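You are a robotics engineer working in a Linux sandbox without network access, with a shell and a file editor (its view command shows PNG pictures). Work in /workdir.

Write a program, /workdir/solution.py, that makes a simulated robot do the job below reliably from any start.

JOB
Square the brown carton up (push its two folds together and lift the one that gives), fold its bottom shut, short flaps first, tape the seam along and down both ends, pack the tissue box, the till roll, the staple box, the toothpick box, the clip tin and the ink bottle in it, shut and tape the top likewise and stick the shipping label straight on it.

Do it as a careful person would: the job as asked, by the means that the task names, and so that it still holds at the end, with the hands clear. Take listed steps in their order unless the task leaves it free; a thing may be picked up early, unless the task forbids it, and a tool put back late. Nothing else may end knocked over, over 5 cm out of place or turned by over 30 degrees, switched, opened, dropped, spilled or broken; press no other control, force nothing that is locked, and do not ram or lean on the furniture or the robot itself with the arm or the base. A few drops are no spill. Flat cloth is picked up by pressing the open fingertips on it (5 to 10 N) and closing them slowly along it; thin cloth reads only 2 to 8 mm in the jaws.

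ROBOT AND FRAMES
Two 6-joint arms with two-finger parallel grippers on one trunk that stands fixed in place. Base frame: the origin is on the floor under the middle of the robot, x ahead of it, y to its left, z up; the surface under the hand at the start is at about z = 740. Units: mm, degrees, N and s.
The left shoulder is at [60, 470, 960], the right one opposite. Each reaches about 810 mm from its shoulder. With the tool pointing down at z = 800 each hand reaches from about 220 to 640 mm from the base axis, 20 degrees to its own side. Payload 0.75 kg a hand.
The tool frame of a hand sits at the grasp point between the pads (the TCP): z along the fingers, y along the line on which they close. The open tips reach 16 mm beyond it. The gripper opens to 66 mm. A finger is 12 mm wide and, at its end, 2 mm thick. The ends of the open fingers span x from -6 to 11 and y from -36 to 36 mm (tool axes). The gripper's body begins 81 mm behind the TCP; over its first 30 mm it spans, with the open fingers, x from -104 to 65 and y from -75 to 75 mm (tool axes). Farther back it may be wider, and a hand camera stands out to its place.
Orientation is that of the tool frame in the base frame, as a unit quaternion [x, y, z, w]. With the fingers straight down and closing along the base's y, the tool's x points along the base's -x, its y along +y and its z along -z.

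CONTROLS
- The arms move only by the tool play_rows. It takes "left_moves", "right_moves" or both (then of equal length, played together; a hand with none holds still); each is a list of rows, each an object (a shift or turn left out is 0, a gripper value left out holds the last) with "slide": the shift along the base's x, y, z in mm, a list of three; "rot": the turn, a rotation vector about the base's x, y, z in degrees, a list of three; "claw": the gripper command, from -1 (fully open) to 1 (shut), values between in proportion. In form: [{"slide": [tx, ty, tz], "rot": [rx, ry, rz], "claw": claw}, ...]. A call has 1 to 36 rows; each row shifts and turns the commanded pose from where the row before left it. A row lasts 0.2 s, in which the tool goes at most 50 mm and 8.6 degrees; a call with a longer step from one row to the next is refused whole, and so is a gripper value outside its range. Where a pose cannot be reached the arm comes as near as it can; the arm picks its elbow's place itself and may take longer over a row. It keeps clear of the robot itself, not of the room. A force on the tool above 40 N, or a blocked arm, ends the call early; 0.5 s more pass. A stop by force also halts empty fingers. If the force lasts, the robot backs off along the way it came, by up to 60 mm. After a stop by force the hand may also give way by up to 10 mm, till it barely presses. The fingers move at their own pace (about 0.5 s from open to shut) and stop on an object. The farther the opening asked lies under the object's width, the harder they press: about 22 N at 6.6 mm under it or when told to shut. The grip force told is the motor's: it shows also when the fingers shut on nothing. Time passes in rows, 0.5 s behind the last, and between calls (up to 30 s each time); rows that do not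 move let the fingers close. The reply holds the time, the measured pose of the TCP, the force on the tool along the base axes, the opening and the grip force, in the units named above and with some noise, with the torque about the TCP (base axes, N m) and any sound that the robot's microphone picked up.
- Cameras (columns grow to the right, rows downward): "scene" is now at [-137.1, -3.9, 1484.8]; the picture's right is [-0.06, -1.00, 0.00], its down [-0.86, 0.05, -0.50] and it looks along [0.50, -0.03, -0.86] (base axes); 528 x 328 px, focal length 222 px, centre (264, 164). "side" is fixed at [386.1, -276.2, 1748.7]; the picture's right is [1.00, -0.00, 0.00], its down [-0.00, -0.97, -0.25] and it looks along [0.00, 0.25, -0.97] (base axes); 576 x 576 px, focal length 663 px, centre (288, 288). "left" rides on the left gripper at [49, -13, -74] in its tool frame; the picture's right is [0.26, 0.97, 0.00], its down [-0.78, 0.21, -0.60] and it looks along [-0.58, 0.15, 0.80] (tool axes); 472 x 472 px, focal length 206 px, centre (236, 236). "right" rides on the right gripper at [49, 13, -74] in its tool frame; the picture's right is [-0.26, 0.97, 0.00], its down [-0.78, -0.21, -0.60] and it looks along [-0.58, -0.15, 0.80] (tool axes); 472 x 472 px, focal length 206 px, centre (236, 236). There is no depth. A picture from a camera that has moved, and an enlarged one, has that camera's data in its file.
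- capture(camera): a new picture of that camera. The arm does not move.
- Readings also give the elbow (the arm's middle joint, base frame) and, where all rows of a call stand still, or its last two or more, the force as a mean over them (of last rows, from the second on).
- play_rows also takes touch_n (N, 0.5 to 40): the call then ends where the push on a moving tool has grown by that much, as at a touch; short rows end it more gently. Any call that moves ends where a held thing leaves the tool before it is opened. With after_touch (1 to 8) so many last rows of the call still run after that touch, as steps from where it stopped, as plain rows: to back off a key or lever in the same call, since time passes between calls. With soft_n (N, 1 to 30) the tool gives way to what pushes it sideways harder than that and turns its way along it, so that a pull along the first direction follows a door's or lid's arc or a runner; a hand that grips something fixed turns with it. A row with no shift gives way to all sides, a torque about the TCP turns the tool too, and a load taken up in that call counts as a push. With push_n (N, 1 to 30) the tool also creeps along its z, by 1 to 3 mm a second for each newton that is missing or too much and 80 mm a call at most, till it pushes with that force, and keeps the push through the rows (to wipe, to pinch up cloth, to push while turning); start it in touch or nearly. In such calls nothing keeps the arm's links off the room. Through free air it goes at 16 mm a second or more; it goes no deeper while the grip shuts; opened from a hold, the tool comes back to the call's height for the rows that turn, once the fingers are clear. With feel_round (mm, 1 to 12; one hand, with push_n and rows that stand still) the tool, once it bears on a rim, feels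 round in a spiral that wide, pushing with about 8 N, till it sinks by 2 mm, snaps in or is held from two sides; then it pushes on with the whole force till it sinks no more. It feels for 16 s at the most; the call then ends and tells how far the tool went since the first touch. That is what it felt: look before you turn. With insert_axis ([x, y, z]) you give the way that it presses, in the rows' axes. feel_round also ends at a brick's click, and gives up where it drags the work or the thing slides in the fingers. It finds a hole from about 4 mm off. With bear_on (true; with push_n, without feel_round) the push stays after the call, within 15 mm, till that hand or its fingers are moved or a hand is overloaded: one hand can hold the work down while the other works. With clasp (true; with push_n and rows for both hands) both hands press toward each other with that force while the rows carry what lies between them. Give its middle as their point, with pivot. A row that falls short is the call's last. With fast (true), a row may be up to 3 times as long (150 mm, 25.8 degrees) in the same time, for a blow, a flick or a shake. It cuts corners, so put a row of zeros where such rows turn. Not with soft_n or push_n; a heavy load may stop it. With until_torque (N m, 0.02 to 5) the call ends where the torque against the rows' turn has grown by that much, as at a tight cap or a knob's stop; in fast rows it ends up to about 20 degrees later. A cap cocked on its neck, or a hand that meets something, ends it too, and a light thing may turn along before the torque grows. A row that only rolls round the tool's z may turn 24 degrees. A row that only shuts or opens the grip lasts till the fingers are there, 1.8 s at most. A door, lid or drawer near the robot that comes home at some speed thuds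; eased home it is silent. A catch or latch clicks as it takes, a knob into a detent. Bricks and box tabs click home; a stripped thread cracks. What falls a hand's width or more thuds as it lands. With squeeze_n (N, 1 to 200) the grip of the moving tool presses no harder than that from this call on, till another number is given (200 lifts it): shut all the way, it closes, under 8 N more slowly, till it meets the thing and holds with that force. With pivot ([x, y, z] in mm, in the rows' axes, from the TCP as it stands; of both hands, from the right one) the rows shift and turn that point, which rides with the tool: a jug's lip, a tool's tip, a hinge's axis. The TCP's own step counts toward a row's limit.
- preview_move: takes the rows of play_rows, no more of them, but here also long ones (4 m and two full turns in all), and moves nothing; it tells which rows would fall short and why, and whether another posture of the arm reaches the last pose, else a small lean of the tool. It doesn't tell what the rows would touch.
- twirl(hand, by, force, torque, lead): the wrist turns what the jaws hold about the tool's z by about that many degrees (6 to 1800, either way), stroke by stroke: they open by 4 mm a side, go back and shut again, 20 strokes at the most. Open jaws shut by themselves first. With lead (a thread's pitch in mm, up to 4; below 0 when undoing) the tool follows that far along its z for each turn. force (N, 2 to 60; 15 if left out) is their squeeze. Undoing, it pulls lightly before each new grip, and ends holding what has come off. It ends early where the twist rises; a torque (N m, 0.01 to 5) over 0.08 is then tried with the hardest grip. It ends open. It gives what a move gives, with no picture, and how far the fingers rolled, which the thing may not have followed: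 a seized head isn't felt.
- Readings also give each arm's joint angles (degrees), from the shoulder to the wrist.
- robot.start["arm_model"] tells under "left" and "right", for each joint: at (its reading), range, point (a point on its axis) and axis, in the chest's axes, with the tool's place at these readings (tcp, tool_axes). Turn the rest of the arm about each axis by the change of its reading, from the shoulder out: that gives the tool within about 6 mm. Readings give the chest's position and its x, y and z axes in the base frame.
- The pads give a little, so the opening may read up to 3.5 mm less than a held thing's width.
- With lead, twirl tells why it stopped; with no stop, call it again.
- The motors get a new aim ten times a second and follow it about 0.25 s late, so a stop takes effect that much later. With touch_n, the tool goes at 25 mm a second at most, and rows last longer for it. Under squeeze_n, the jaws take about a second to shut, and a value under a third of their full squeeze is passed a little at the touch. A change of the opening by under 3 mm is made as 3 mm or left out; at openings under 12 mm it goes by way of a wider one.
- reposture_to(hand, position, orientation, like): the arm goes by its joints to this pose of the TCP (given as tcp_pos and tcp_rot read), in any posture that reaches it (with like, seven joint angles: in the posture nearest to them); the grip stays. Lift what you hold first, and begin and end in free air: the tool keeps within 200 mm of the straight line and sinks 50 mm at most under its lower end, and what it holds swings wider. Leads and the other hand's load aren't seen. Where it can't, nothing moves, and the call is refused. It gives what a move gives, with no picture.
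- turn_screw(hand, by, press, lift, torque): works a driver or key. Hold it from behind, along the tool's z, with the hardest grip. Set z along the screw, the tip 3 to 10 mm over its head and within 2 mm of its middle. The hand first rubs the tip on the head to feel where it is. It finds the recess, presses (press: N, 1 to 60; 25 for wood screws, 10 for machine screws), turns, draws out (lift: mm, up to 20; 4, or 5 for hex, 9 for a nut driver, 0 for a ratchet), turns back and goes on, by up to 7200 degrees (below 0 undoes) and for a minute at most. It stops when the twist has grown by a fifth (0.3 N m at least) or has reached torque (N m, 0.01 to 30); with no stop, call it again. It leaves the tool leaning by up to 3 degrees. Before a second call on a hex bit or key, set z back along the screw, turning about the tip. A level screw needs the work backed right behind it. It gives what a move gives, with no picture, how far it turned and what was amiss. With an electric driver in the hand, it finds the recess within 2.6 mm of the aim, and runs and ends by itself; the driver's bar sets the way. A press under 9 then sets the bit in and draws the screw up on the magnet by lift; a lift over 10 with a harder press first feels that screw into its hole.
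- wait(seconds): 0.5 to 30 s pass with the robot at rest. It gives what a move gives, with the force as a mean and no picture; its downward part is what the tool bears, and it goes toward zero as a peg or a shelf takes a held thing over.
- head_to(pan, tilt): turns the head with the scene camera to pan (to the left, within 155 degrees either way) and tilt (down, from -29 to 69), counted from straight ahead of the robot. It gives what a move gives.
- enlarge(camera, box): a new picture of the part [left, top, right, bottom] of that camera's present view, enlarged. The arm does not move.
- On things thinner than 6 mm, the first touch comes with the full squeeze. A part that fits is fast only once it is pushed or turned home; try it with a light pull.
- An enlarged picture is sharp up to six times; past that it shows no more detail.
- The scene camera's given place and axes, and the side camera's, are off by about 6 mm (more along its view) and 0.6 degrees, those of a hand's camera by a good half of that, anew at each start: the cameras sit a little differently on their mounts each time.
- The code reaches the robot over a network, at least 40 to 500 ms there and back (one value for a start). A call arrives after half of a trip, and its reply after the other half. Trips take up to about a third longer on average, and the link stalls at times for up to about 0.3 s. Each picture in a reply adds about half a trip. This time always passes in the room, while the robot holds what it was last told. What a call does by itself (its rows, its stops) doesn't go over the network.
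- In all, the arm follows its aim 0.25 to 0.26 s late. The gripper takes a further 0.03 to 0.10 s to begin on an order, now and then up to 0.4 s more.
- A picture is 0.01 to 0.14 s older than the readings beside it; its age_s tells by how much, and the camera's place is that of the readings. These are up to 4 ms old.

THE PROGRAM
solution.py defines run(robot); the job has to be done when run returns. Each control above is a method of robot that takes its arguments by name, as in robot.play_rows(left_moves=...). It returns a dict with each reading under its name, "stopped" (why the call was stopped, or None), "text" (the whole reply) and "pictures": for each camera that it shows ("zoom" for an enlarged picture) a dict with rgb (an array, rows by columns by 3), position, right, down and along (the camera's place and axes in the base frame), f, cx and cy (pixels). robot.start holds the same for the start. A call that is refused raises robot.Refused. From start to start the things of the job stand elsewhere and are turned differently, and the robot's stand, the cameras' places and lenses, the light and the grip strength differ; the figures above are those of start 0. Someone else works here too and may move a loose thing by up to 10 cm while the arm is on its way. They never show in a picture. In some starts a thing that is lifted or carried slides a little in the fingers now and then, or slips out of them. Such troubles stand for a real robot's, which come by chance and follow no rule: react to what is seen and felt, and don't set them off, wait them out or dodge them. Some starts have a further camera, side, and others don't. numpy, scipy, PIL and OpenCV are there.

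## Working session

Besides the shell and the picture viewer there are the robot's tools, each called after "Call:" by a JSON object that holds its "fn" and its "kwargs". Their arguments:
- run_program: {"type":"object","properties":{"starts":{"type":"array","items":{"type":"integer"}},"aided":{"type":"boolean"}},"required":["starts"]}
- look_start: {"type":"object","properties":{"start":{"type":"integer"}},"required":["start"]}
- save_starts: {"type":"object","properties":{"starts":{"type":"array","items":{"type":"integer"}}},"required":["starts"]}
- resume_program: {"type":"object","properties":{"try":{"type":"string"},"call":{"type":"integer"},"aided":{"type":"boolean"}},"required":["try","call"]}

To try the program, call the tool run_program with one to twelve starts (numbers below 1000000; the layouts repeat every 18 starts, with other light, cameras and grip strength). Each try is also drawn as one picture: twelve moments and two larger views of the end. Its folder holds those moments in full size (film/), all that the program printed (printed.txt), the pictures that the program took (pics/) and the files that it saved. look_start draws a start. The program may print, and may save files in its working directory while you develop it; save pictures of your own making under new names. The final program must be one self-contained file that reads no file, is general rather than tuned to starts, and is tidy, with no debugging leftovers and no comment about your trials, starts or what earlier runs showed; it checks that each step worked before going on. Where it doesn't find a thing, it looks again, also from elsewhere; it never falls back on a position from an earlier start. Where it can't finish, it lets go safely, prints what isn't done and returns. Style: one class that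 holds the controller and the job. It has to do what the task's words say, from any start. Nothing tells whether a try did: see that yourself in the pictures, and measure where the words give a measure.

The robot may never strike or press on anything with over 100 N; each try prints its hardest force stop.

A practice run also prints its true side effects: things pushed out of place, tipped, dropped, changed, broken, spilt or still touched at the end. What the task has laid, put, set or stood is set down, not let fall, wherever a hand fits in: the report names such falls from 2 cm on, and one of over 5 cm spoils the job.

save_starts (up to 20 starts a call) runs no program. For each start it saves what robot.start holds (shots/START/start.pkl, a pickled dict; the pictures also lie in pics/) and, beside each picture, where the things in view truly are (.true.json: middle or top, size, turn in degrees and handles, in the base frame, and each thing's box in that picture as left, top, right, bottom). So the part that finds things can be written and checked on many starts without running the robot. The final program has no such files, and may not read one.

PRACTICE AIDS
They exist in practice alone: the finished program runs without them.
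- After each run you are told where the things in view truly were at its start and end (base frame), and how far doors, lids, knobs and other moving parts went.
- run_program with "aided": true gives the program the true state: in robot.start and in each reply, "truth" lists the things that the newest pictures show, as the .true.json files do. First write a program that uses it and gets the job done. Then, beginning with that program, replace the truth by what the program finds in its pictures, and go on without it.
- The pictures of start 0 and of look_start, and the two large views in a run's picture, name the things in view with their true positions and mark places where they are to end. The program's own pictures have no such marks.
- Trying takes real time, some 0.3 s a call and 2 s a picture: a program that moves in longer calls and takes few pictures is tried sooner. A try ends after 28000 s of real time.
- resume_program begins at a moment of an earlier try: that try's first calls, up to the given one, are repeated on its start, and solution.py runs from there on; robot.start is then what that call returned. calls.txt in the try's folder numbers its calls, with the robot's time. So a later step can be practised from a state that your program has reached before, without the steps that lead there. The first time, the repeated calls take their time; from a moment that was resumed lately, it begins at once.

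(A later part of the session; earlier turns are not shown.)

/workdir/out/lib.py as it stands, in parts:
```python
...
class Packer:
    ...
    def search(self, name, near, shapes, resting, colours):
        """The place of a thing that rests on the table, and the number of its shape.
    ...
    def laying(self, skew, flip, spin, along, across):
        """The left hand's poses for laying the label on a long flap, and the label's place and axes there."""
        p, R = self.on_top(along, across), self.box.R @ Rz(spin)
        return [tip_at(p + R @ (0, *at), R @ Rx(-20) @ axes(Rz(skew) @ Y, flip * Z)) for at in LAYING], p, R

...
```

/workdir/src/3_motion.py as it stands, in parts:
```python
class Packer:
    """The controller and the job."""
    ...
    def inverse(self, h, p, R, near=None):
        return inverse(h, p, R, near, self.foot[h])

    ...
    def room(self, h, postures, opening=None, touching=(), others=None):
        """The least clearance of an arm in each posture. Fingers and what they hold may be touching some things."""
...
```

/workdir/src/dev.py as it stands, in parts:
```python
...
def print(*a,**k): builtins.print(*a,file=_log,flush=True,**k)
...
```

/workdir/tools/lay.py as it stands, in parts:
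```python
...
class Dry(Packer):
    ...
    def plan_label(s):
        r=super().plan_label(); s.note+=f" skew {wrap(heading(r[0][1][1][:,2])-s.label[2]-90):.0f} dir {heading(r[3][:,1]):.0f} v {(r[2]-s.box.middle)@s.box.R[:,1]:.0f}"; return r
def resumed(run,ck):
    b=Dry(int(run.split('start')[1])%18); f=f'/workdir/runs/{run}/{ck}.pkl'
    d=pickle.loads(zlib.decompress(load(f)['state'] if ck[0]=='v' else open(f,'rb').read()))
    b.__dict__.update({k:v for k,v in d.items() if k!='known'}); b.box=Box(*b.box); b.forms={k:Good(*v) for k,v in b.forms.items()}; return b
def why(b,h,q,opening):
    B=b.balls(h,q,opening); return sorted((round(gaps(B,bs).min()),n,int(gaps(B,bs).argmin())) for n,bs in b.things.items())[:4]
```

View /workdir/out/m.png

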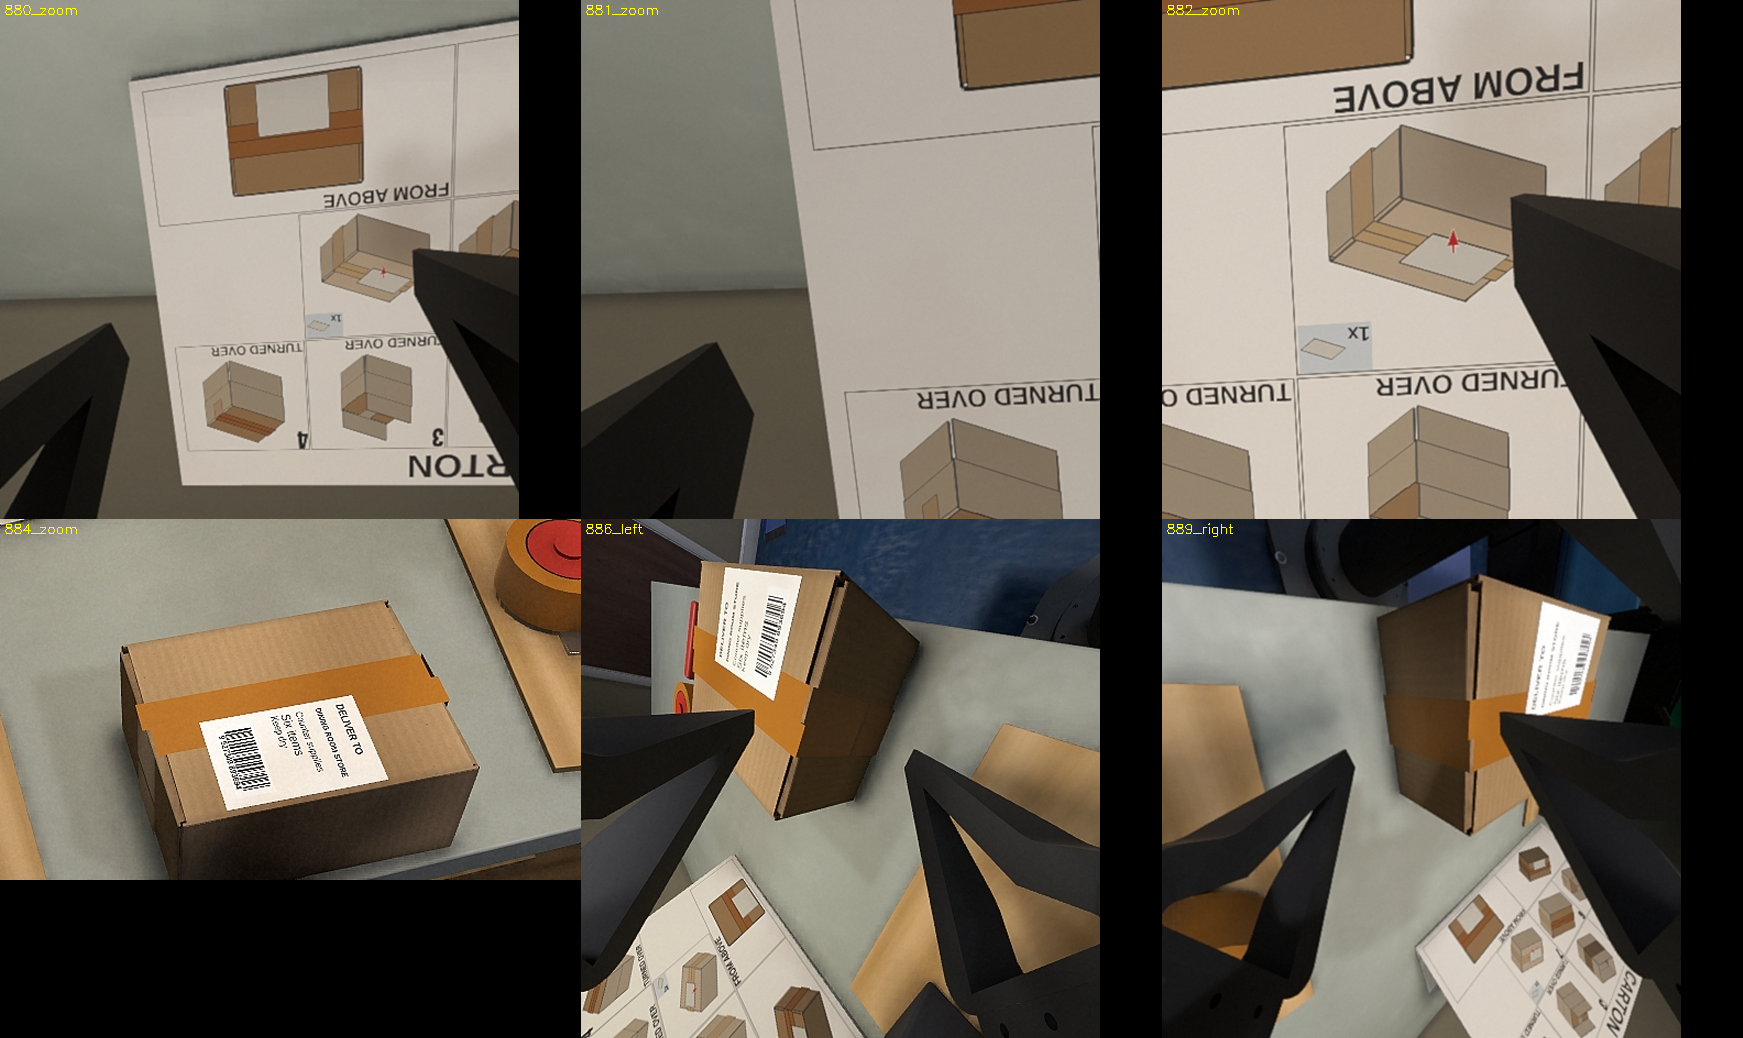

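```bash
cd /workdir && grep -o '"[a-z_]*":' shots/0/pics/*scene.true.json | sort | uniq -c | tr '\n' ' '; grep -o '"name": "[^"]*"' shots/0/pics/*scene.true.json | grep -v carton | tr '\n' ' '; python3 - <<'EOF'
exec(open('/workdir/tools/lay.py').read())
for run in sorted(glob.glob('runs/135_*'))+sorted(glob.glob('runs/132_*')):
    m=re.search(r'CHECKPOINT (\d+) label_box',open(run+'/log.txt').read())
    if not m: continue
    b=resumed(run[5:],'ck_'+m[1]); peel,way=Packer.plan_label(b); o=[]
    for along in (0,-6,-12,-18,-24,-36):
        poses=b.laying(*way[:3],along,way[4])[0]; qs=[b.inverse('left',*p) for p in poses]
        o.append((int(b.room('left',qs,12,('carton',)).min()),int(min(map(slack,qs)))))
    print(run[14:],way,o,why(b,'left',b.inverse('left',*b.laying(*way[:3],0,way[4])[0][-1]),0)[0])
EOF
```

```text
      5 "axis":      14 "box":      15 "centre":      10 "foot_top_z":       3 "handles":       5 "moves":      16 "name":       5 "now":       5 "pivot":       5 "shut_open":      11 "size":       1 "things":      10 "tilt":       1 "time_s":       1 "top":      11 "yaw": "name": "tissue box" "name": "till roll" "name": "staple box" "name": "toothpick box" "name": "clip tin" "name": "ink bottle" "name": "shipping label" "name": "goods board" "name": "label feeder" 101 (40, -1, -90, -36, -40) [(2, 16), (2, 18), (2, 19), (2, 21), (4, 22), (12, 24)] (3, 'carton', 15)
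103 (35, -1, -90, -36, -40) [(0, 12), (0, 15), (0, 17), (1, 18), (4, 19), (13, 19)] (3, 'carton', 15)
75 (0, -1, -90, -24, -40) [(-1, 18), (3, 19), (9, 19), (14, 20), (20, 21), (31, 22)] (0, 'carton', 13)
84 (0, -1, -90, -12, -40) [(6, 17), (9, 18), (13, 18), (17, 19), (21, 19), (31, 20)] (9, 'carton', 13)
86 (0, -1, -90, -12, -40) [(2, 19), (7, 19), (12, 20), (17, 20), (21, 21), (31, 22)] (3, 'carton', 13)
87 (-15, -1, -90, -24, -40) [(-8, 16), (-2, 17), (3, 18), (9, 19), (15, 20), (24, 21)] (-4, 'carton', 17)
88 (0, -1, -90, -12, -40) [(2, 15), (7, 16), (12, 17), (17, 18), (21, 19), (16, 21)] (4, 'carton', 13)
89 (-5, -1, -90, -24, -40) [(-3, 20), (1, 20), (7, 21), (13, 21), (19, 21), (29, 22)] (0, 'carton', 17)
90 (-15, -1, -90, -24, -40) [(-6, 14), (0, 15), (5, 16), (11, 17), (15, 18), (25, 20)] (-3, 'carton', 17)
93 (0, -1, -90, -12, -40) [(6, 20), (9, 21), (12, 21), (16, 22), (21, 22), (31, 24)] (10, 'carton', 13)
73 (0, -1, -90, -12, -40) [(2, 19), (7, 19), (12, 19), (17, 20), (21, 20), (31, 21)] (4, 'carton', 13)
74 (0, -1, -90, -12, -40) [(4, 19), (8, 20), (13, 20), (17, 21), (21, 21), (31, 22)] (6, 'carton', 13)
76 (-15, -1, -90, -36, -40) [(-9, 6), (-3, 7), (2, 8), (8, 9), (14, 11), (24, 13)] (-5, 'carton', 17)
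77 (40, -1, -90, -36, -40) [(2, 13), (2, 15), (2, 17), (2, 19), (4, 20), (12, 23)] (3, 'carton', 15)
78 (0, -1, -90, -24, -40) [(0, 18), (5, 18), (10, 19), (16, 19), (21, 20), (31, 21)] (-1, 'carton', 13)
79 (-15, -1, -90, -24, -40) [(-6, 13), (0, 14), (4, 15), (10, 16), (15, 16), (25, 18)] (-3, 'carton', 17)
80 (0, -1, -90, -24, -40) [(0, 18), (4, 18), (10, 18), (16, 19), (21, 19), (31, 20)] (1, 'carton', 13)
81 (40, -1, -90, -36, -40) [(2, 17), (2, 19), (2, 20), (2, 22), (4, 23), (12, 24)] (3, 'carton', 15)
82 (-5, -1, -90, -24, -40) [(-2, 19), (2, 19), (8, 20), (13, 20), (19, 21), (29, 21)] (1, 'carton', 17)
```

```bash
cd /workdir; ls; wc -l src/*.py; cat c.sh; cat src/9_label.py
```

```text
__pycache__
b.sh
c.sh
ck.sh
dry.sh
e.py
full.py
kin.py
l.sh
lib0.py
old
out
pics
r.sh
runs
s.sh
shots
solution.py
src
start0
t.sh
tools
v.sh
   205 src/1_math.py
   211 src/2_shapes.py
   311 src/2_sight.py
   281 src/3_motion.py
   241 src/4_look.py
   192 src/5_square.py
   172 src/6_fold.py
   235 src/7_tape.py
   220 src/8_pack.py
   158 src/9_label.py
   207 src/dev.py
  2433 total
#!/bin/bash
# clean build
cd /workdir; cat src/[0-9]*.py > solution.py; python3 -m py_compile solution.py; python3 -m pyflakes solution.py 2>/dev/null; wc -l solution.py

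    # ---- the label ----

    def laying(self, skew, flip, spin, along, across):
        """The left hand's poses for laying the label on a long flap, and the label's place and axes there."""
        p, R = self.on_top(along, across), self.box.R @ Rz(spin)
        return [tip_at(p + R @ (0, *at), R @ Rx(-20) @ axes(Rz(skew) @ Y, flip * Z)) for at in LAYING], p, R

    def plan_label(self):
        """The left hand's poses for peeling the label, and the way to lay it."""
        start, ways = vec(*self.label[:2], FEED) + Rz(self.label[2]) @ (0, PINCH - 57, 0), []
        for skew, flip in product(range(-70, 71, 5), (1, -1)):
            peels, lays = [], []
            for dip in (15, 20, 25):
                pose = tip_at(start, leaning(Rz(self.label[2] + skew) @ Y, 90 - dip, flip * Z))
                poses = [backed(pose, 35), pose] + [moved(pose, Rz(self.label[2]) @ by) for by in PEELING]
                peels.append((abs(dip - 15), poses, poses))
            for spin, along, across in product((-90, 90), (0, -12, -24, -36), (-40, 40)):
                way = (skew, flip, spin, along, across)
                poses = self.laying(*way)[0]
                lays.append((across / 20 - along / 6, poses + [backed(poses[-1], 45)], way))
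            a, peel = self.rate("left", peels, want=14, least=2, opening=20, touching=("label",))
            b, way = self.rate("left", lays, want=14, least=2, opening=12, touching=("carton",))
            ways.append((a + b + (skew / 12) ** 2, peel, way))
        cost, peel, way = min(ways, key=first)
        if cost == np.inf:
            raise NoWay("the left hand finds no way to bring the label to the carton")
        return peel, way

    def peel_label(self):
        """Takes the label off its feeder; tells the way to lay it."""
        self.find_label()
        self.find_box()
        peel, way = self.plan_label()
        self.go("left", peel[0], 20)
        self.settle("left")
        self.make_sure("label", self.find_label)
        self.move("left", *peel[1], step=8)
        self.settle("left")
        self.grip("left", 0, 200)
        self.follow({"left": peel[2:]}, step=10)
        self.find_box()
        return way

    def find_held_label(self, p, R):
        """How far the held label is beside its place on the carton and turned from it, as the right hand sees it."""
        view, tip = self.see("right"), self.tip("left")
        guesses = [(0, 0, yaw, 24, 34, 34) for yaw in range(-24, 25, 8)]
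        quality, x, _ = self.locate("carton", view, lambda x: drooping(tip, R, *x), guesses, (4, 4, 4, 5, 6, 8),
                                    likeness(view, "white", "card"))
        if quality < 0.4:
            raise Moved("the label is not in the hand")
        box = self.fit_box(view, self.box, spread=(4, 4, 0.01, 0.01, 0.01))[1]
        return (tip - p + self.box.middle - box.middle) @ R[:, 0] + x[0], x[2]

    def dab(self, pose):
        self.move("right", *moved(pose, 14 * Z), step=15)
        self.move("right", *pose, step=5)
        self.push["right"] = -8 * Z
        self.stay("right", hold=2)

    def stick_label(self):
        """The left hand lays the label on the carton and the right one presses it down; tells where it should lie."""
        lay, p, R = self.laying(*self.peel_label())
        self.held["left"] = carried(LABEL_BALLS, vec(0, 0, TIP), lay[0][1].T @ R)
        self.go("left", lay[0])
        self.settle("left")
        self.unload("left")
        ways = []
        for tilt, flip in product(range(-40, 41, 8), (1, -1)):
            S = leaning(-R[:, 1], tilt, -flip * R[:, 0])
            poses = [tip_at(p + R @ at, S) for at in ((0, 58, 110), (0, 38, 0))]
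            ways.append((abs(tilt - 20) / 4 - 10 * flip, poses, poses))
        over, press = self.choose("right", "the label", ways, opening=40, touching=("carton",))
        self.go("right", over, 40)
        aside, yaw = self.find_held_label(p, R)
        lay = [tip_at(tcp + S[:, 2] * TIP - aside * R[:, 0], Rz(-yaw) @ S) for tcp, S in lay]
        self.move("left", *lay[0])
        self.settle("left", within=1)
        self.follow({"left": lay[1:]}, step=5)
        self.dab(press)
        self.grip("left", 12)
        self.follow({"left": [backed(lay[-1], 45), moved(backed(lay[-1], 70), 60 * Z)]}, step=8)
        for back in (38, 76):
            self.ease()
            self.shift("right", 14 * Z)
            self.dab(moved(press, -back * R[:, 1]))
        self.leave_seam("right")
        self.park(*HANDS)
        return vec(*p[:2], heading(R[:, 0]))

    def check_label(self, place):
        self.find_box()
        top = self.on_top(0, 0)
        view, guesses = self.zoom(top, 130), [place + (0, 0, yaw) for yaw in (-12, 0, 12)]
        quality, x, _ = self.locate("carton", view, lambda x: at_place([LABEL], *x, top[2]), guesses, (10, 10, 5),
                                    likeness(view, "white", "card"))
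        if quality < 0.45 or abs(wrap(x[2] - heading(self.box.R[:, 1]), 180)) > 8:
            raise Trouble("the label does not lie straight on the carton")

    def label_box(self):
        for _ in range(4):
            with suppress(Moved):
                return self.check_label(self.stick_label())
            self.let_go()
        raise Trouble("the label does not stay in the fingers")

    # ---- the job ----

    def attempt(self, step, *args):
        """Takes a step; and again if the thing that it is about has moved."""
        for _ in range(3):
            with suppress(Moved):
                return step(*args)
        return step(*args)

    def get_bearings(self):
        self.swing_to({h: PARK for h in HANDS})
        self.calibrate()
        self.survey()

    def set_down(self, h):
        """Lowers what a hand holds onto whatever is under it."""
        for _ in range(8):
            gap = self.room(h, [self.posture[h]])[0]
            if gap > 4:
                self.shift(h, -gap * Z, step=15)
        self.touch_down(h, most=60)
        self.unload(h)
        self.grip(h, 66)

    def give_up(self):
        """Sets down what the hands hold and takes them out of the way, as far as that can be done."""
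        for h in reversed(HANDS):
            with suppress(Trouble, Moved, self.robot.Refused):
                self.leave_seam(h)
                if len(self.held[h]):
                    self.set_down(h)
        with suppress(Trouble, Moved, self.robot.Refused):
            self.let_go()

    def work(self):
        steps = [("find the things", self.get_bearings), ("square the carton up", self.square_up),
                 ("fold the bottom shut", self.shut), ("tape the bottom", self.tape),
                 ("turn the carton over", self.turn_over), ("pack the goods", self.pack),
                 ("fold the top shut", self.shut), ("tape the top", self.tape), ("stick the label on", self.label_box)]
        for k, (_, step) in enumerate(steps):
            try:
                step()
            except (Trouble, Moved, self.robot.Refused) as why:
                self.give_up()
                print(f"Stopped: {why}. Not done: " + ", ".join(name for name, _ in steps[k:]) + ".")
                return
        print("The carton is packed, taped and labelled.")


def run(robot):
    Packer(robot).work()
```

```bash
cd /workdir; cat src/1_math.py src/2_shapes.py
```

```text
import math
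from collections import namedtuple
from contextlib import suppress
from itertools import cycle, product

import cv2
import numpy as np
from scipy.ndimage import gaussian_filter1d, grey_dilation, maximum_filter1d
from scipy.optimize import least_squares
from scipy.spatial.distance import cdist
from scipy.spatial.transform import Rotation

HANDS = ("left", "right")
TABLE, MAT, FEED = 740.0, 748.0, 823.0
TIP = 16.0


def vec(*v):
    return np.array(v, float)


X, Y, Z = np.eye(3)
TOE, HEEL = vec(-6, 0, TIP), vec(6, 0, TIP)


def first(pair):
    return pair[0]


def norm(v):
    return float(np.linalg.norm(v))


def unit(v):
    return np.asarray(v, float) / np.linalg.norm(v)


def cos(a):
    return math.cos(math.radians(a))


def sin(a):
    return math.sin(math.radians(a))


def heading(v):
    return math.degrees(math.atan2(v[1], v[0]))


def wrap(a, period=360.0):
    return (a + period / 2) % period - period / 2


def turn(v):
    """Rotation matrix of a rotation vector in degrees."""
    return cv2.Rodrigues(np.radians(np.asarray(v, float)))[0]


def turn_of(R):
    return np.degrees(Rotation.from_matrix(R).as_rotvec())


def Rx(a):
    c, s = cos(a), sin(a)
    return np.array([[1, 0, 0], [0, c, -s], [0, s, c]])


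def Ry(a):
    c, s = cos(a), sin(a)
    return np.array([[c, 0, s], [0, 1, 0], [-s, 0, c]])


def Rz(a):
    c, s = cos(a), sin(a)
    return np.array([[c, -s, 0], [s, c, 0], [0, 0, 1]])


def axes(z, y):
    """The frame with this z axis whose y axis is nearest to y."""
    z = unit(z)
    y = unit(y - z * (y @ z))
    return np.column_stack([np.cross(y, z), y, z])


def leaning(toward, tilt, y):
    """Tool axes that point down and, by the tilt, along a level direction."""
    return axes(toward * sin(tilt) - Z * cos(tilt), y)


def tip_at(p, R, point=(0, 0, TIP)):
    """The tool pose that has a point of the tool at p."""
    return p - R @ point, R


def moved(pose, by):
    return pose[0] + by, pose[1]


def backed(pose, by):
    return moved(pose, -by * pose[1][:, 2])


# Arm kinematics. A posture is the six moving joints in degrees.

UPPER = math.hypot(60, 300)
UPPER_BEND = math.degrees(math.atan2(60, 300))
FORE = 300.0
PALM = 199.7
JOINT_RANGE = np.array([[-175, 175], [-104, 70], [2, 178], [-175, 175], [-105, 126], [-175, 175]], float)
PARK = vec(-15, -17, 108, 0, 89, 0)
JOINT_FRICTION = vec(0.22, 0.55, 0.42, 0.3, 0.14, 0.28)
JOINT_STIFFNESS = vec(70, 215, 190, 25, 70, 10) * 1000 * math.pi / 180


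def side(hand):
    return 1 if hand == "right" else -1


def shoulder(hand):
    return vec(60, -470 * side(hand), 960)


def chain(hand, q, foot=np.eye(3)):
    """Elbow, wrist, TCP and tool axes of a posture; foot is the tilt of the arm's mount."""
    g = side(hand)
    waist = foot @ Rz(g * q[0])
    elbow = shoulder(hand) + waist @ Ry(q[1]) @ vec(60, 0, 300)
    fore = waist @ Ry(q[1] + q[2] - 90)
    wrist = elbow + fore[:, 0] * FORE
    R = fore @ Rx(g * q[3]) @ Ry(q[4]) @ Rx(g * q[5]) @ Ry(90)
    return elbow, wrist, wrist + R[:, 2] * PALM, R


def inverse(hand, p, R, near=None, foot=np.eye(3)):
    """The posture for a tool pose (the one nearest to near), or None out of reach."""
    g = side(hand)
    d, R = (p - R[:, 2] * PALM - shoulder(hand)) @ foot, foot.T @ R
    span = norm(d)
    if not 20 < span < UPPER + FORE - 0.5:
        return None
    lift = math.degrees(math.acos((UPPER ** 2 + span ** 2 - FORE ** 2) / (2 * UPPER * span)))
    bend = 180 - math.degrees(math.acos((UPPER ** 2 + FORE ** 2 - span ** 2) / (2 * UPPER * FORE)))
    q1 = math.degrees(math.atan2(math.hypot(d[0], d[1]), d[2])) - lift - UPPER_BEND
    q2 = bend + UPPER_BEND
    M = (Rz(heading(d)) @ Ry(q1 + q2 - 90)).T @ R @ Ry(-90)
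    q = vec(g * heading(d), q1, q2, g * heading((-M[2, 0], M[1, 0])),
            math.degrees(math.acos(max(-1, min(1, M[0, 0])))), g * heading((M[0, 2], M[0, 1])))
    if near is None:
        return q
    both = [q, q * (1, 1, 1, 1, -1, 1) + (0, 0, 0, 180, 0, 180)]
    return min((near + wrap(c - near) for c in both), key=lambda c: np.abs(c - near).sum())


def margin(q):
    """Degrees that are left to the nearest joint limit."""
    return -99.0 if q is None else float(min((q - JOINT_RANGE[:, 0]).min(), (JOINT_RANGE[:, 1] - q).min()))


def sag(hand, q):
    """How far the soft joints give under the arm's own weight."""
    elbow, wrist, tcp, _ = chain(hand, q)
    out = Rz(side(hand) * q[0])[:, 0]
    e, w, t = ((p - shoulder(hand)) @ out for p in (elbow, wrist, tcp))
    return vec(0, (e + 1.2 * w + 0.8 * t) * 0.95e-3, (1.2 * (w - e) + 0.8 * (t - e)) * 0.92e-3, 0, 0, 0)


def wind_up(hand, q, force, point):
    """How far the joints' commands must lead for a point of the tool to exert a force."""
    g = side(hand)
    elbow, wrist, tcp, R = chain(hand, q)
    across = Rz(g * q[0])[:, 1]
    fore = unit(wrist - elbow)
    pivots = np.array([shoulder(hand), shoulder(hand), elbow, wrist, wrist, wrist])
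    spins = np.array([g * Z, across, across, g * fore, turn(g * q[3] * fore) @ across, g * R[:, 2]])
    return np.cross(spins, tcp + R @ point - pivots) @ force / JOINT_STIFFNESS


def slack(q):
    """Degrees that are left to a joint limit, a stretched or folded elbow or a straight wrist."""
    return -99.0 if q is None else min(margin(q), q[2] - 24, 168 - q[2], q[4] - 8)


def hand_balls(hand, opening):
    """Balls that fill the gripper, in the tool's axes; the first FINGER_BALLS fill the fingers' ends."""
    finger = ((3.5, 2, 12, 3), (6.5, 5, 0, 4.5), (9.5, 9, -14, 6.5), (12.5, 13.5, -30, 9), (16, 18, -50, 12),
              (14, 18, -68, 12))
    return np.array([(i * x, j * (opening / 2 + y), z, r) for x, y, z, r in finger for i in (-1, 1) for j in (-1, 1)]
                    + [(x, y, -87, 13) for x in (-7, 7) for y in range(-63, 64, 21)]
                    + [(-12, 0, -116, 24), (-52, 0, -116, 18), (-90, 0, -120, 29), (50, 13 * side(hand), -80, 14),
                       (35, 13 * side(hand), -95, 10), (0, 0, -150, 31), (0, 0, -180, 33), (0, 0, -205, 33)])


FINGER_BALLS = 16


def arm_balls(hand, q, foot, tool):
    """The balls of a tool, and of the arm that holds it, in the base frame."""
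    elbow, wrist, tcp, R = chain(hand, q, foot)
    part = np.linspace(0.15, 1, 7)[:, None]
    middles = np.vstack([tcp + tool[:, :3] @ R.T, wrist + (elbow - wrist) * part,
                         shoulder(hand) + (elbow - shoulder(hand)) * part[1::2]])
    return np.column_stack([middles, np.r_[tool[:, 3], [34] * 7, [45] * 3]])


Trouble, NoWay, Moved = RuntimeError, NotImplementedError, InterruptedError


# Shapes. A block is (axes, middle, half sizes); balls are rows of x, y, z, radius.

LONG, SHORT, FLAP, BOARD = 105.0, 80.0, 80.0, 3.5
HINGE = (50.5, 47.0, 50.5, 47.0)
FRONT, RIGHT, BACK, LEFT = range(4)
# Where the hands work best on the standing carton: x, y and yaw, and the room that it needs there.
FOLDING_PLACE, TAPING_PLACE, PACKING_PLACE = (380, -200, -75, 20), (370, -205, -84, 18), (420, -400, -95, 35)


Box = namedtuple("Box", "middle R corner upper lower", defaults=(90.0, (0, 0, 0, 0), (0, 0, 0, 0)))


def panels(box):
    """The carton's blocks: wall, upper flap and lower flap of each side. Flaps count inward."""
    a, b = X * LONG, Rz(box.corner)[:, 0] * SHORT
    blocks = []
    for k, (at, along) in enumerate(((-b, a), (a, b), (b, -a), (-a, -b))):
        S, half = box.R @ Rz(heading(along)), norm(along)
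        at = box.middle + box.R @ at - S[:, 1] * BOARD / 2
        blocks.append((S, at, vec(half, BOARD / 2, HINGE[k])))
        for end, fold in ((1, box.upper[k]), (-1, box.lower[k])):
            F = S @ Rx(-end * fold)
            blocks.append((F, at + end * (S[:, 2] * HINGE[k] + F[:, 2] * FLAP / 2), vec(half - 3, BOARD / 2, FLAP / 2)))
    return blocks


def lying(x, y, yaw, corner=2.0):
    """The carton lying on its front wall, whose middle is at x, y."""
    R = Rz(yaw) @ Rx(90)
    return Box(vec(x, y, TABLE + BOARD) + R @ Rz(corner)[:, 0] * SHORT, R, corner)


def upright(x, y, yaw, corner=90.0):
    return Box(vec(x, y, TABLE + HINGE[FRONT] + FLAP), Rz(yaw), corner)


def measures(box):
    return vec(*box.middle[:2], heading(box.R[:, 0]), box.corner, *box.upper)


def remeasured(box, x, y, yaw, corner, *upper):
    """The carton in the same attitude with other measures."""
    z = TABLE + BOARD + SHORT * sin(corner) if lies(box) else box.middle[2]
    return Box(vec(x, y, z), Rz(yaw - heading(box.R[:, 0])) @ box.R, corner, upper, box.lower)


def folded(box, k, fold):
    return box._replace(upper=(*box.upper[:k], fold, *box.upper[k + 1:]))


def lies(box):
    return box.R[2, 2] < 0.7


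def flat_carton(*place):
    return panels(lying(*place))


def on_flap(box, k, along, out, fold=None):
    """A point in an upper flap at some fold, and the flap's axes: along the hinge, inward, outward."""
    F, middle, _ = panels(box if fold is None else folded(box, k, fold))[3 * k + 1]
    return middle + F @ (along, 0, out - FLAP / 2), F


def pinching(box, k, along, out, slant, flip, fold=None):
    """The tool pose that has an upper flap between the fingertips; the tool slants along the hinge."""
    p, F = on_flap(box, k, along, out, fold)
    return tip_at(p, F @ leaning(X, slant, flip * Y))


def standing(x, y, yaw, size, foot=TABLE):
    return Rz(yaw), vec(x, y, foot + size[2] / 2), vec(*size) / 2


def round_thing(x, y, radius, height, foot):
    return [standing(x, y, yaw, (1.92 * radius, 0.8 * radius, height), foot) for yaw in (0, 45, 90, 135)]


# Goods in the order of packing: colour, size, width and depth of the grip, berth in the carton, what is under it there,
# and the turn by which it has tumbled.
Good = namedtuple("Good", "colour size width depth berth on tumble", defaults=(None, (0, 0, 0)))
GOODS = {"staple box": Good("yellow", (64, 38, 26), 38, 14, (-51, -28, 223)),
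         "toothpick box": Good("blue", (60, 34, 30), 34, 15, (-51, -28, 223), "staple box"),
         "tissue box": Good("green", (70, 46, 40), 46, 16, (54, 28, 47)),
         "clip tin": Good("red", (48, 48, 28), 48, 15, (54, 28, 47), "tissue box"),
         "till roll": Good("white", (45, 45, 57), 45, 16, (-61, 39, 133)),
         "ink bottle": Good("ink", (32, 32, 63), 18, 11, (5, -49, 257))}
STOWING_TILT = 28


def is_round(good):
    return good.size[0] == good.size[1]


def tumbled(good):
    """The ways in which one of the goods may lie after a fall: pitched over, or on its side."""
    a, b, c = good.size
    ways = [good._replace(size=(c, b, a), width=b, depth=min(27, a / 2 + 4), tumble=(0, 90, 0))]
    return ways if is_round(good) else ways + [good._replace(size=(a, c, b), width=c, tumble=(90, 0, 0))]


def good_blocks(good, x, y, yaw, foot):
    size = good.size
    return round_thing(x, y, size[0] / 2, size[2], foot) if is_round(good) else [standing(x, y, yaw, size, foot)]


def good_balls(good, x, y, yaw, foot):
    (a, b, _), r = good.size, min(good.size) / 2
    return carried(np.array([(i * (a / 2 - r), j * (b / 2 - r), r, r + 2) for i in (-1, 1) for j in (-1, 1)]),
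                   vec(x, y, foot), Rz(yaw))


def taking(good, x, y, yaw, foot, tilt):
    """The tool pose that has one of the goods between the fingertips."""
    return tip_at(vec(x, y, foot + good.size[2] - good.depth), Rz(yaw) @ leaning(X, tilt, Y))


def rights(good, tilt):
    """Whether a thing has pitched over and a hand that takes it at this tilt can stand it up."""
    return good.tumble[1] > 0 and tilt < -30


def putting(good, x, y, yaw, foot, tilt):
    """The tool pose that sets down what was taken at a tilt."""
    if rights(good, tilt):
        return tip_at(vec(x, y, foot + good.size[0] / 2), Rz(yaw) @ leaning(X, tilt + 90, Y))
    return taking(good, x, y, yaw, foot, tilt)


# The tape gun's axes: x toward its nose, y against the way it tapes, z away from the side on which it lies.
GRIP, ROLLER, REEL, NOSE = vec(-90, -17, 0), vec(141.5, -50, 0), vec(38, 8.8, 0), vec(153.5, -50, -29)
GUN_MIDDLE, GUN_WEIGHT = vec(20, -8, 0), 4.0
GUN_BALLS = np.array([(*(REEL + Rz(a)[:, 0] * 30), 29) for a in range(0, 360, 45)] + [(x, -17, 0, 14) for x in (-140, -40)]
                     + [(x, y, z, 12) for x, y in (ROLLER[:2], (118, -28), (105, -45)) for z in (-17, 0, 17)])
PLATE = ((-38, -33), (151, -52), (70, 21.3), (-38, 23.7))
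GUN_SOLE = np.array([(*p, -29) for k in range(4) for p in np.linspace(PLATE[k - 1], PLATE[k], 12)] + [(-150, -17, -14.5)]
                    + [REEL + Rz(a) @ (54, 0, -24) for a in range(0, 360, 30)])
SLOPES = np.array(list(product(range(-12, 13), repeat=2))) / 100

# The gun's way: the roller's place along, across and over the carton's top, the gun's lean, and its push ahead and down.
PASSING = ((140, 15, 80, 20), (0, 15, 80, 22), (-140, 10, 76, 29), (-142, 0, -10, 14), (-138, 0, -43, 8))
TO_THE_END = ((-128, 0, -41, 6),)
UP_THE_END = tuple((-120.5, *step, 3, 0) for step in ((0, -41, 6), (3, -30, 6), (3, -18, 7), (3, -7, 8)))
OVER_THE_EDGE = ((-126, 0, -5, 10), (-128, 8, 68, 26), (-90, 8, 68, 18), (-90, 4, 40, 12), (-90, 0, 17, 8))
ALONG_THE_SEAM = tuple((along, 0, 12, 8, 0, 7) for along in (-90, -80, *range(-56, 95, 25)))
ROUND_THE_EDGE = ((94, 0, 16, 8), (106, 0, 26, 25), (122, 0, 22, 55), (134, 0, 6, 74), (132, 0, -12, 80))
DOWN_THE_END = tuple((120.5, 0, up, 80, -4.5, 0) for up in (-12, -22, -32, -41))
TAPING = ((TO_THE_END, UP_THE_END), (OVER_THE_EDGE, ALONG_THE_SEAM), (ROUND_THE_EDGE, DOWN_THE_END))
CUTTING = tuple((120.5, 0, -41, lean, -3, 0) for lean in (65, 52, 45, 38, 31, 25))


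def gun_blocks(p, R):
    parts = [standing(-87, -17, 0, (130, 22, 32), -16), *round_thing(*REEL[:2], 55, 54, -29),
             *round_thing(*ROLLER[:2], 12, 54, -29), standing(112, -32, 0, (36, 30, 54), -29)]
    return [(R @ S, p + R @ middle, half) for S, middle, half in parts]


def holding_gun(p, R, angle, back=0.0, high=0.0):
    """The tool pose that holds the gun at p, R by its handle, with the fingers at an angle to it."""
    return tip_at(p + R @ (GRIP + (-back, 0, 7 + high)), R @ axes(vec(cos(angle), 0, -sin(angle)), Y), (0, 0, 3))


# The label: how deep it is pinched, the fingertips' way off the feeder, and their way along and over the carton's top.
PINCH = 16
PEELING = ((0, 0, 35), (0, -20, 60), (0, -35, 100))
LAYING = ((-29, 80), (-29, 56), (-35, 40), (-39, 25), (-40, 14))
LABEL_BALLS = np.array([(x, y, -0.7 * y, 16) for x in (-25, 25) for y in (25, 50, 75)])


def border(a, b):
    """Points along the border of a rectangle with these half sides."""
    return np.array([(x, y) for x in np.linspace(-a, a, 2 + int(a / 8)) for y in np.linspace(-b, b, 2 + int(b / 8))
                     if abs(x) == a or abs(y) == b])


def carried(balls, p, R):
    return np.column_stack([p + balls[:, :3] @ R.T, balls[:, 3]])


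# Squaring up: the corner's angle, how far the front wall is lifted, the hands' tilts, and their push.
PRISING = ((2, 0, 26, 33, 15), (7, 0, 26, 33, 15), (16, 0, 26, 32, 13), (28, 0, 26, 30, 7), (42, 0, 26, 28, 4))
SQUARING = ((55, 0, 26, 26, 3), (60, 5, 27, 25, 2), (70, 12, 30, 25, 2), (80, 20, 35, 25, 2), (90, 26, 42, 25, 2),
            (100, 30, 48, 25, 2), (110, 34, 52, 26, 2), (120, 42, 54, 30, 2), (130, 53, 56, 40, 2),
            (135, 57, 58, 45, 2))
EASING = ((130, 53, 56, 40, 1), (120, 42, 54, 30, 1), (110, 32, 52, 25, 0.7), (100, 20, 48, 25, 0.7),
          (92, 8, 44, 25, 0.5), (85, 3, 42, 25, 0))
# Standing it up: how far it is rolled, and the part of its way that it has gone.
STANDING = ((0, 0), (15, 0.1), (30, 0.25), (45, 0.45), (60, 0.7), (75, 0.9), (90, 1))


def at_folds(place, corner, lift, left_tilt, right_tilt, off=0.0):
    """The tool poses that have the fingertips at the two folds of the lying carton."""
    u, v, _ = Rz(place[2]).T
    foot = vec(*place[:2], TABLE + BOARD) + u * LONG - v * 20
    left = foot - u * (2 * LONG * cos(lift) + off) + Z * 2 * LONG * sin(lift)
    right = foot + u * (2 * SHORT * cos(corner - lift) + off) + Z * 2 * SHORT * sin(corner - lift)
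    return {"left": tip_at(left, leaning(u, left_tilt, v), TOE), "right": tip_at(right, leaning(-u, right_tilt, -v), TOE)}


def gaps(balls, blocks):
    """The distance from each ball to the nearest block."""
    R, middle, half = map(np.array, zip(*blocks))
    local = (balls[:, :3] @ np.concatenate(R, 1)).reshape(len(balls), -1, 3) - np.einsum("bi,bij->bj", middle, R)
    out = np.abs(local) - half
    return (np.linalg.norm(np.maximum(out, 0), axis=2) + np.minimum(out.max(2), 0)).min(1) - balls[:, 3]


def apart(a, b):
    return (cdist(a[:, :3], b[:, :3]) - a[:, 3:] - b[:, 3]).min()
```

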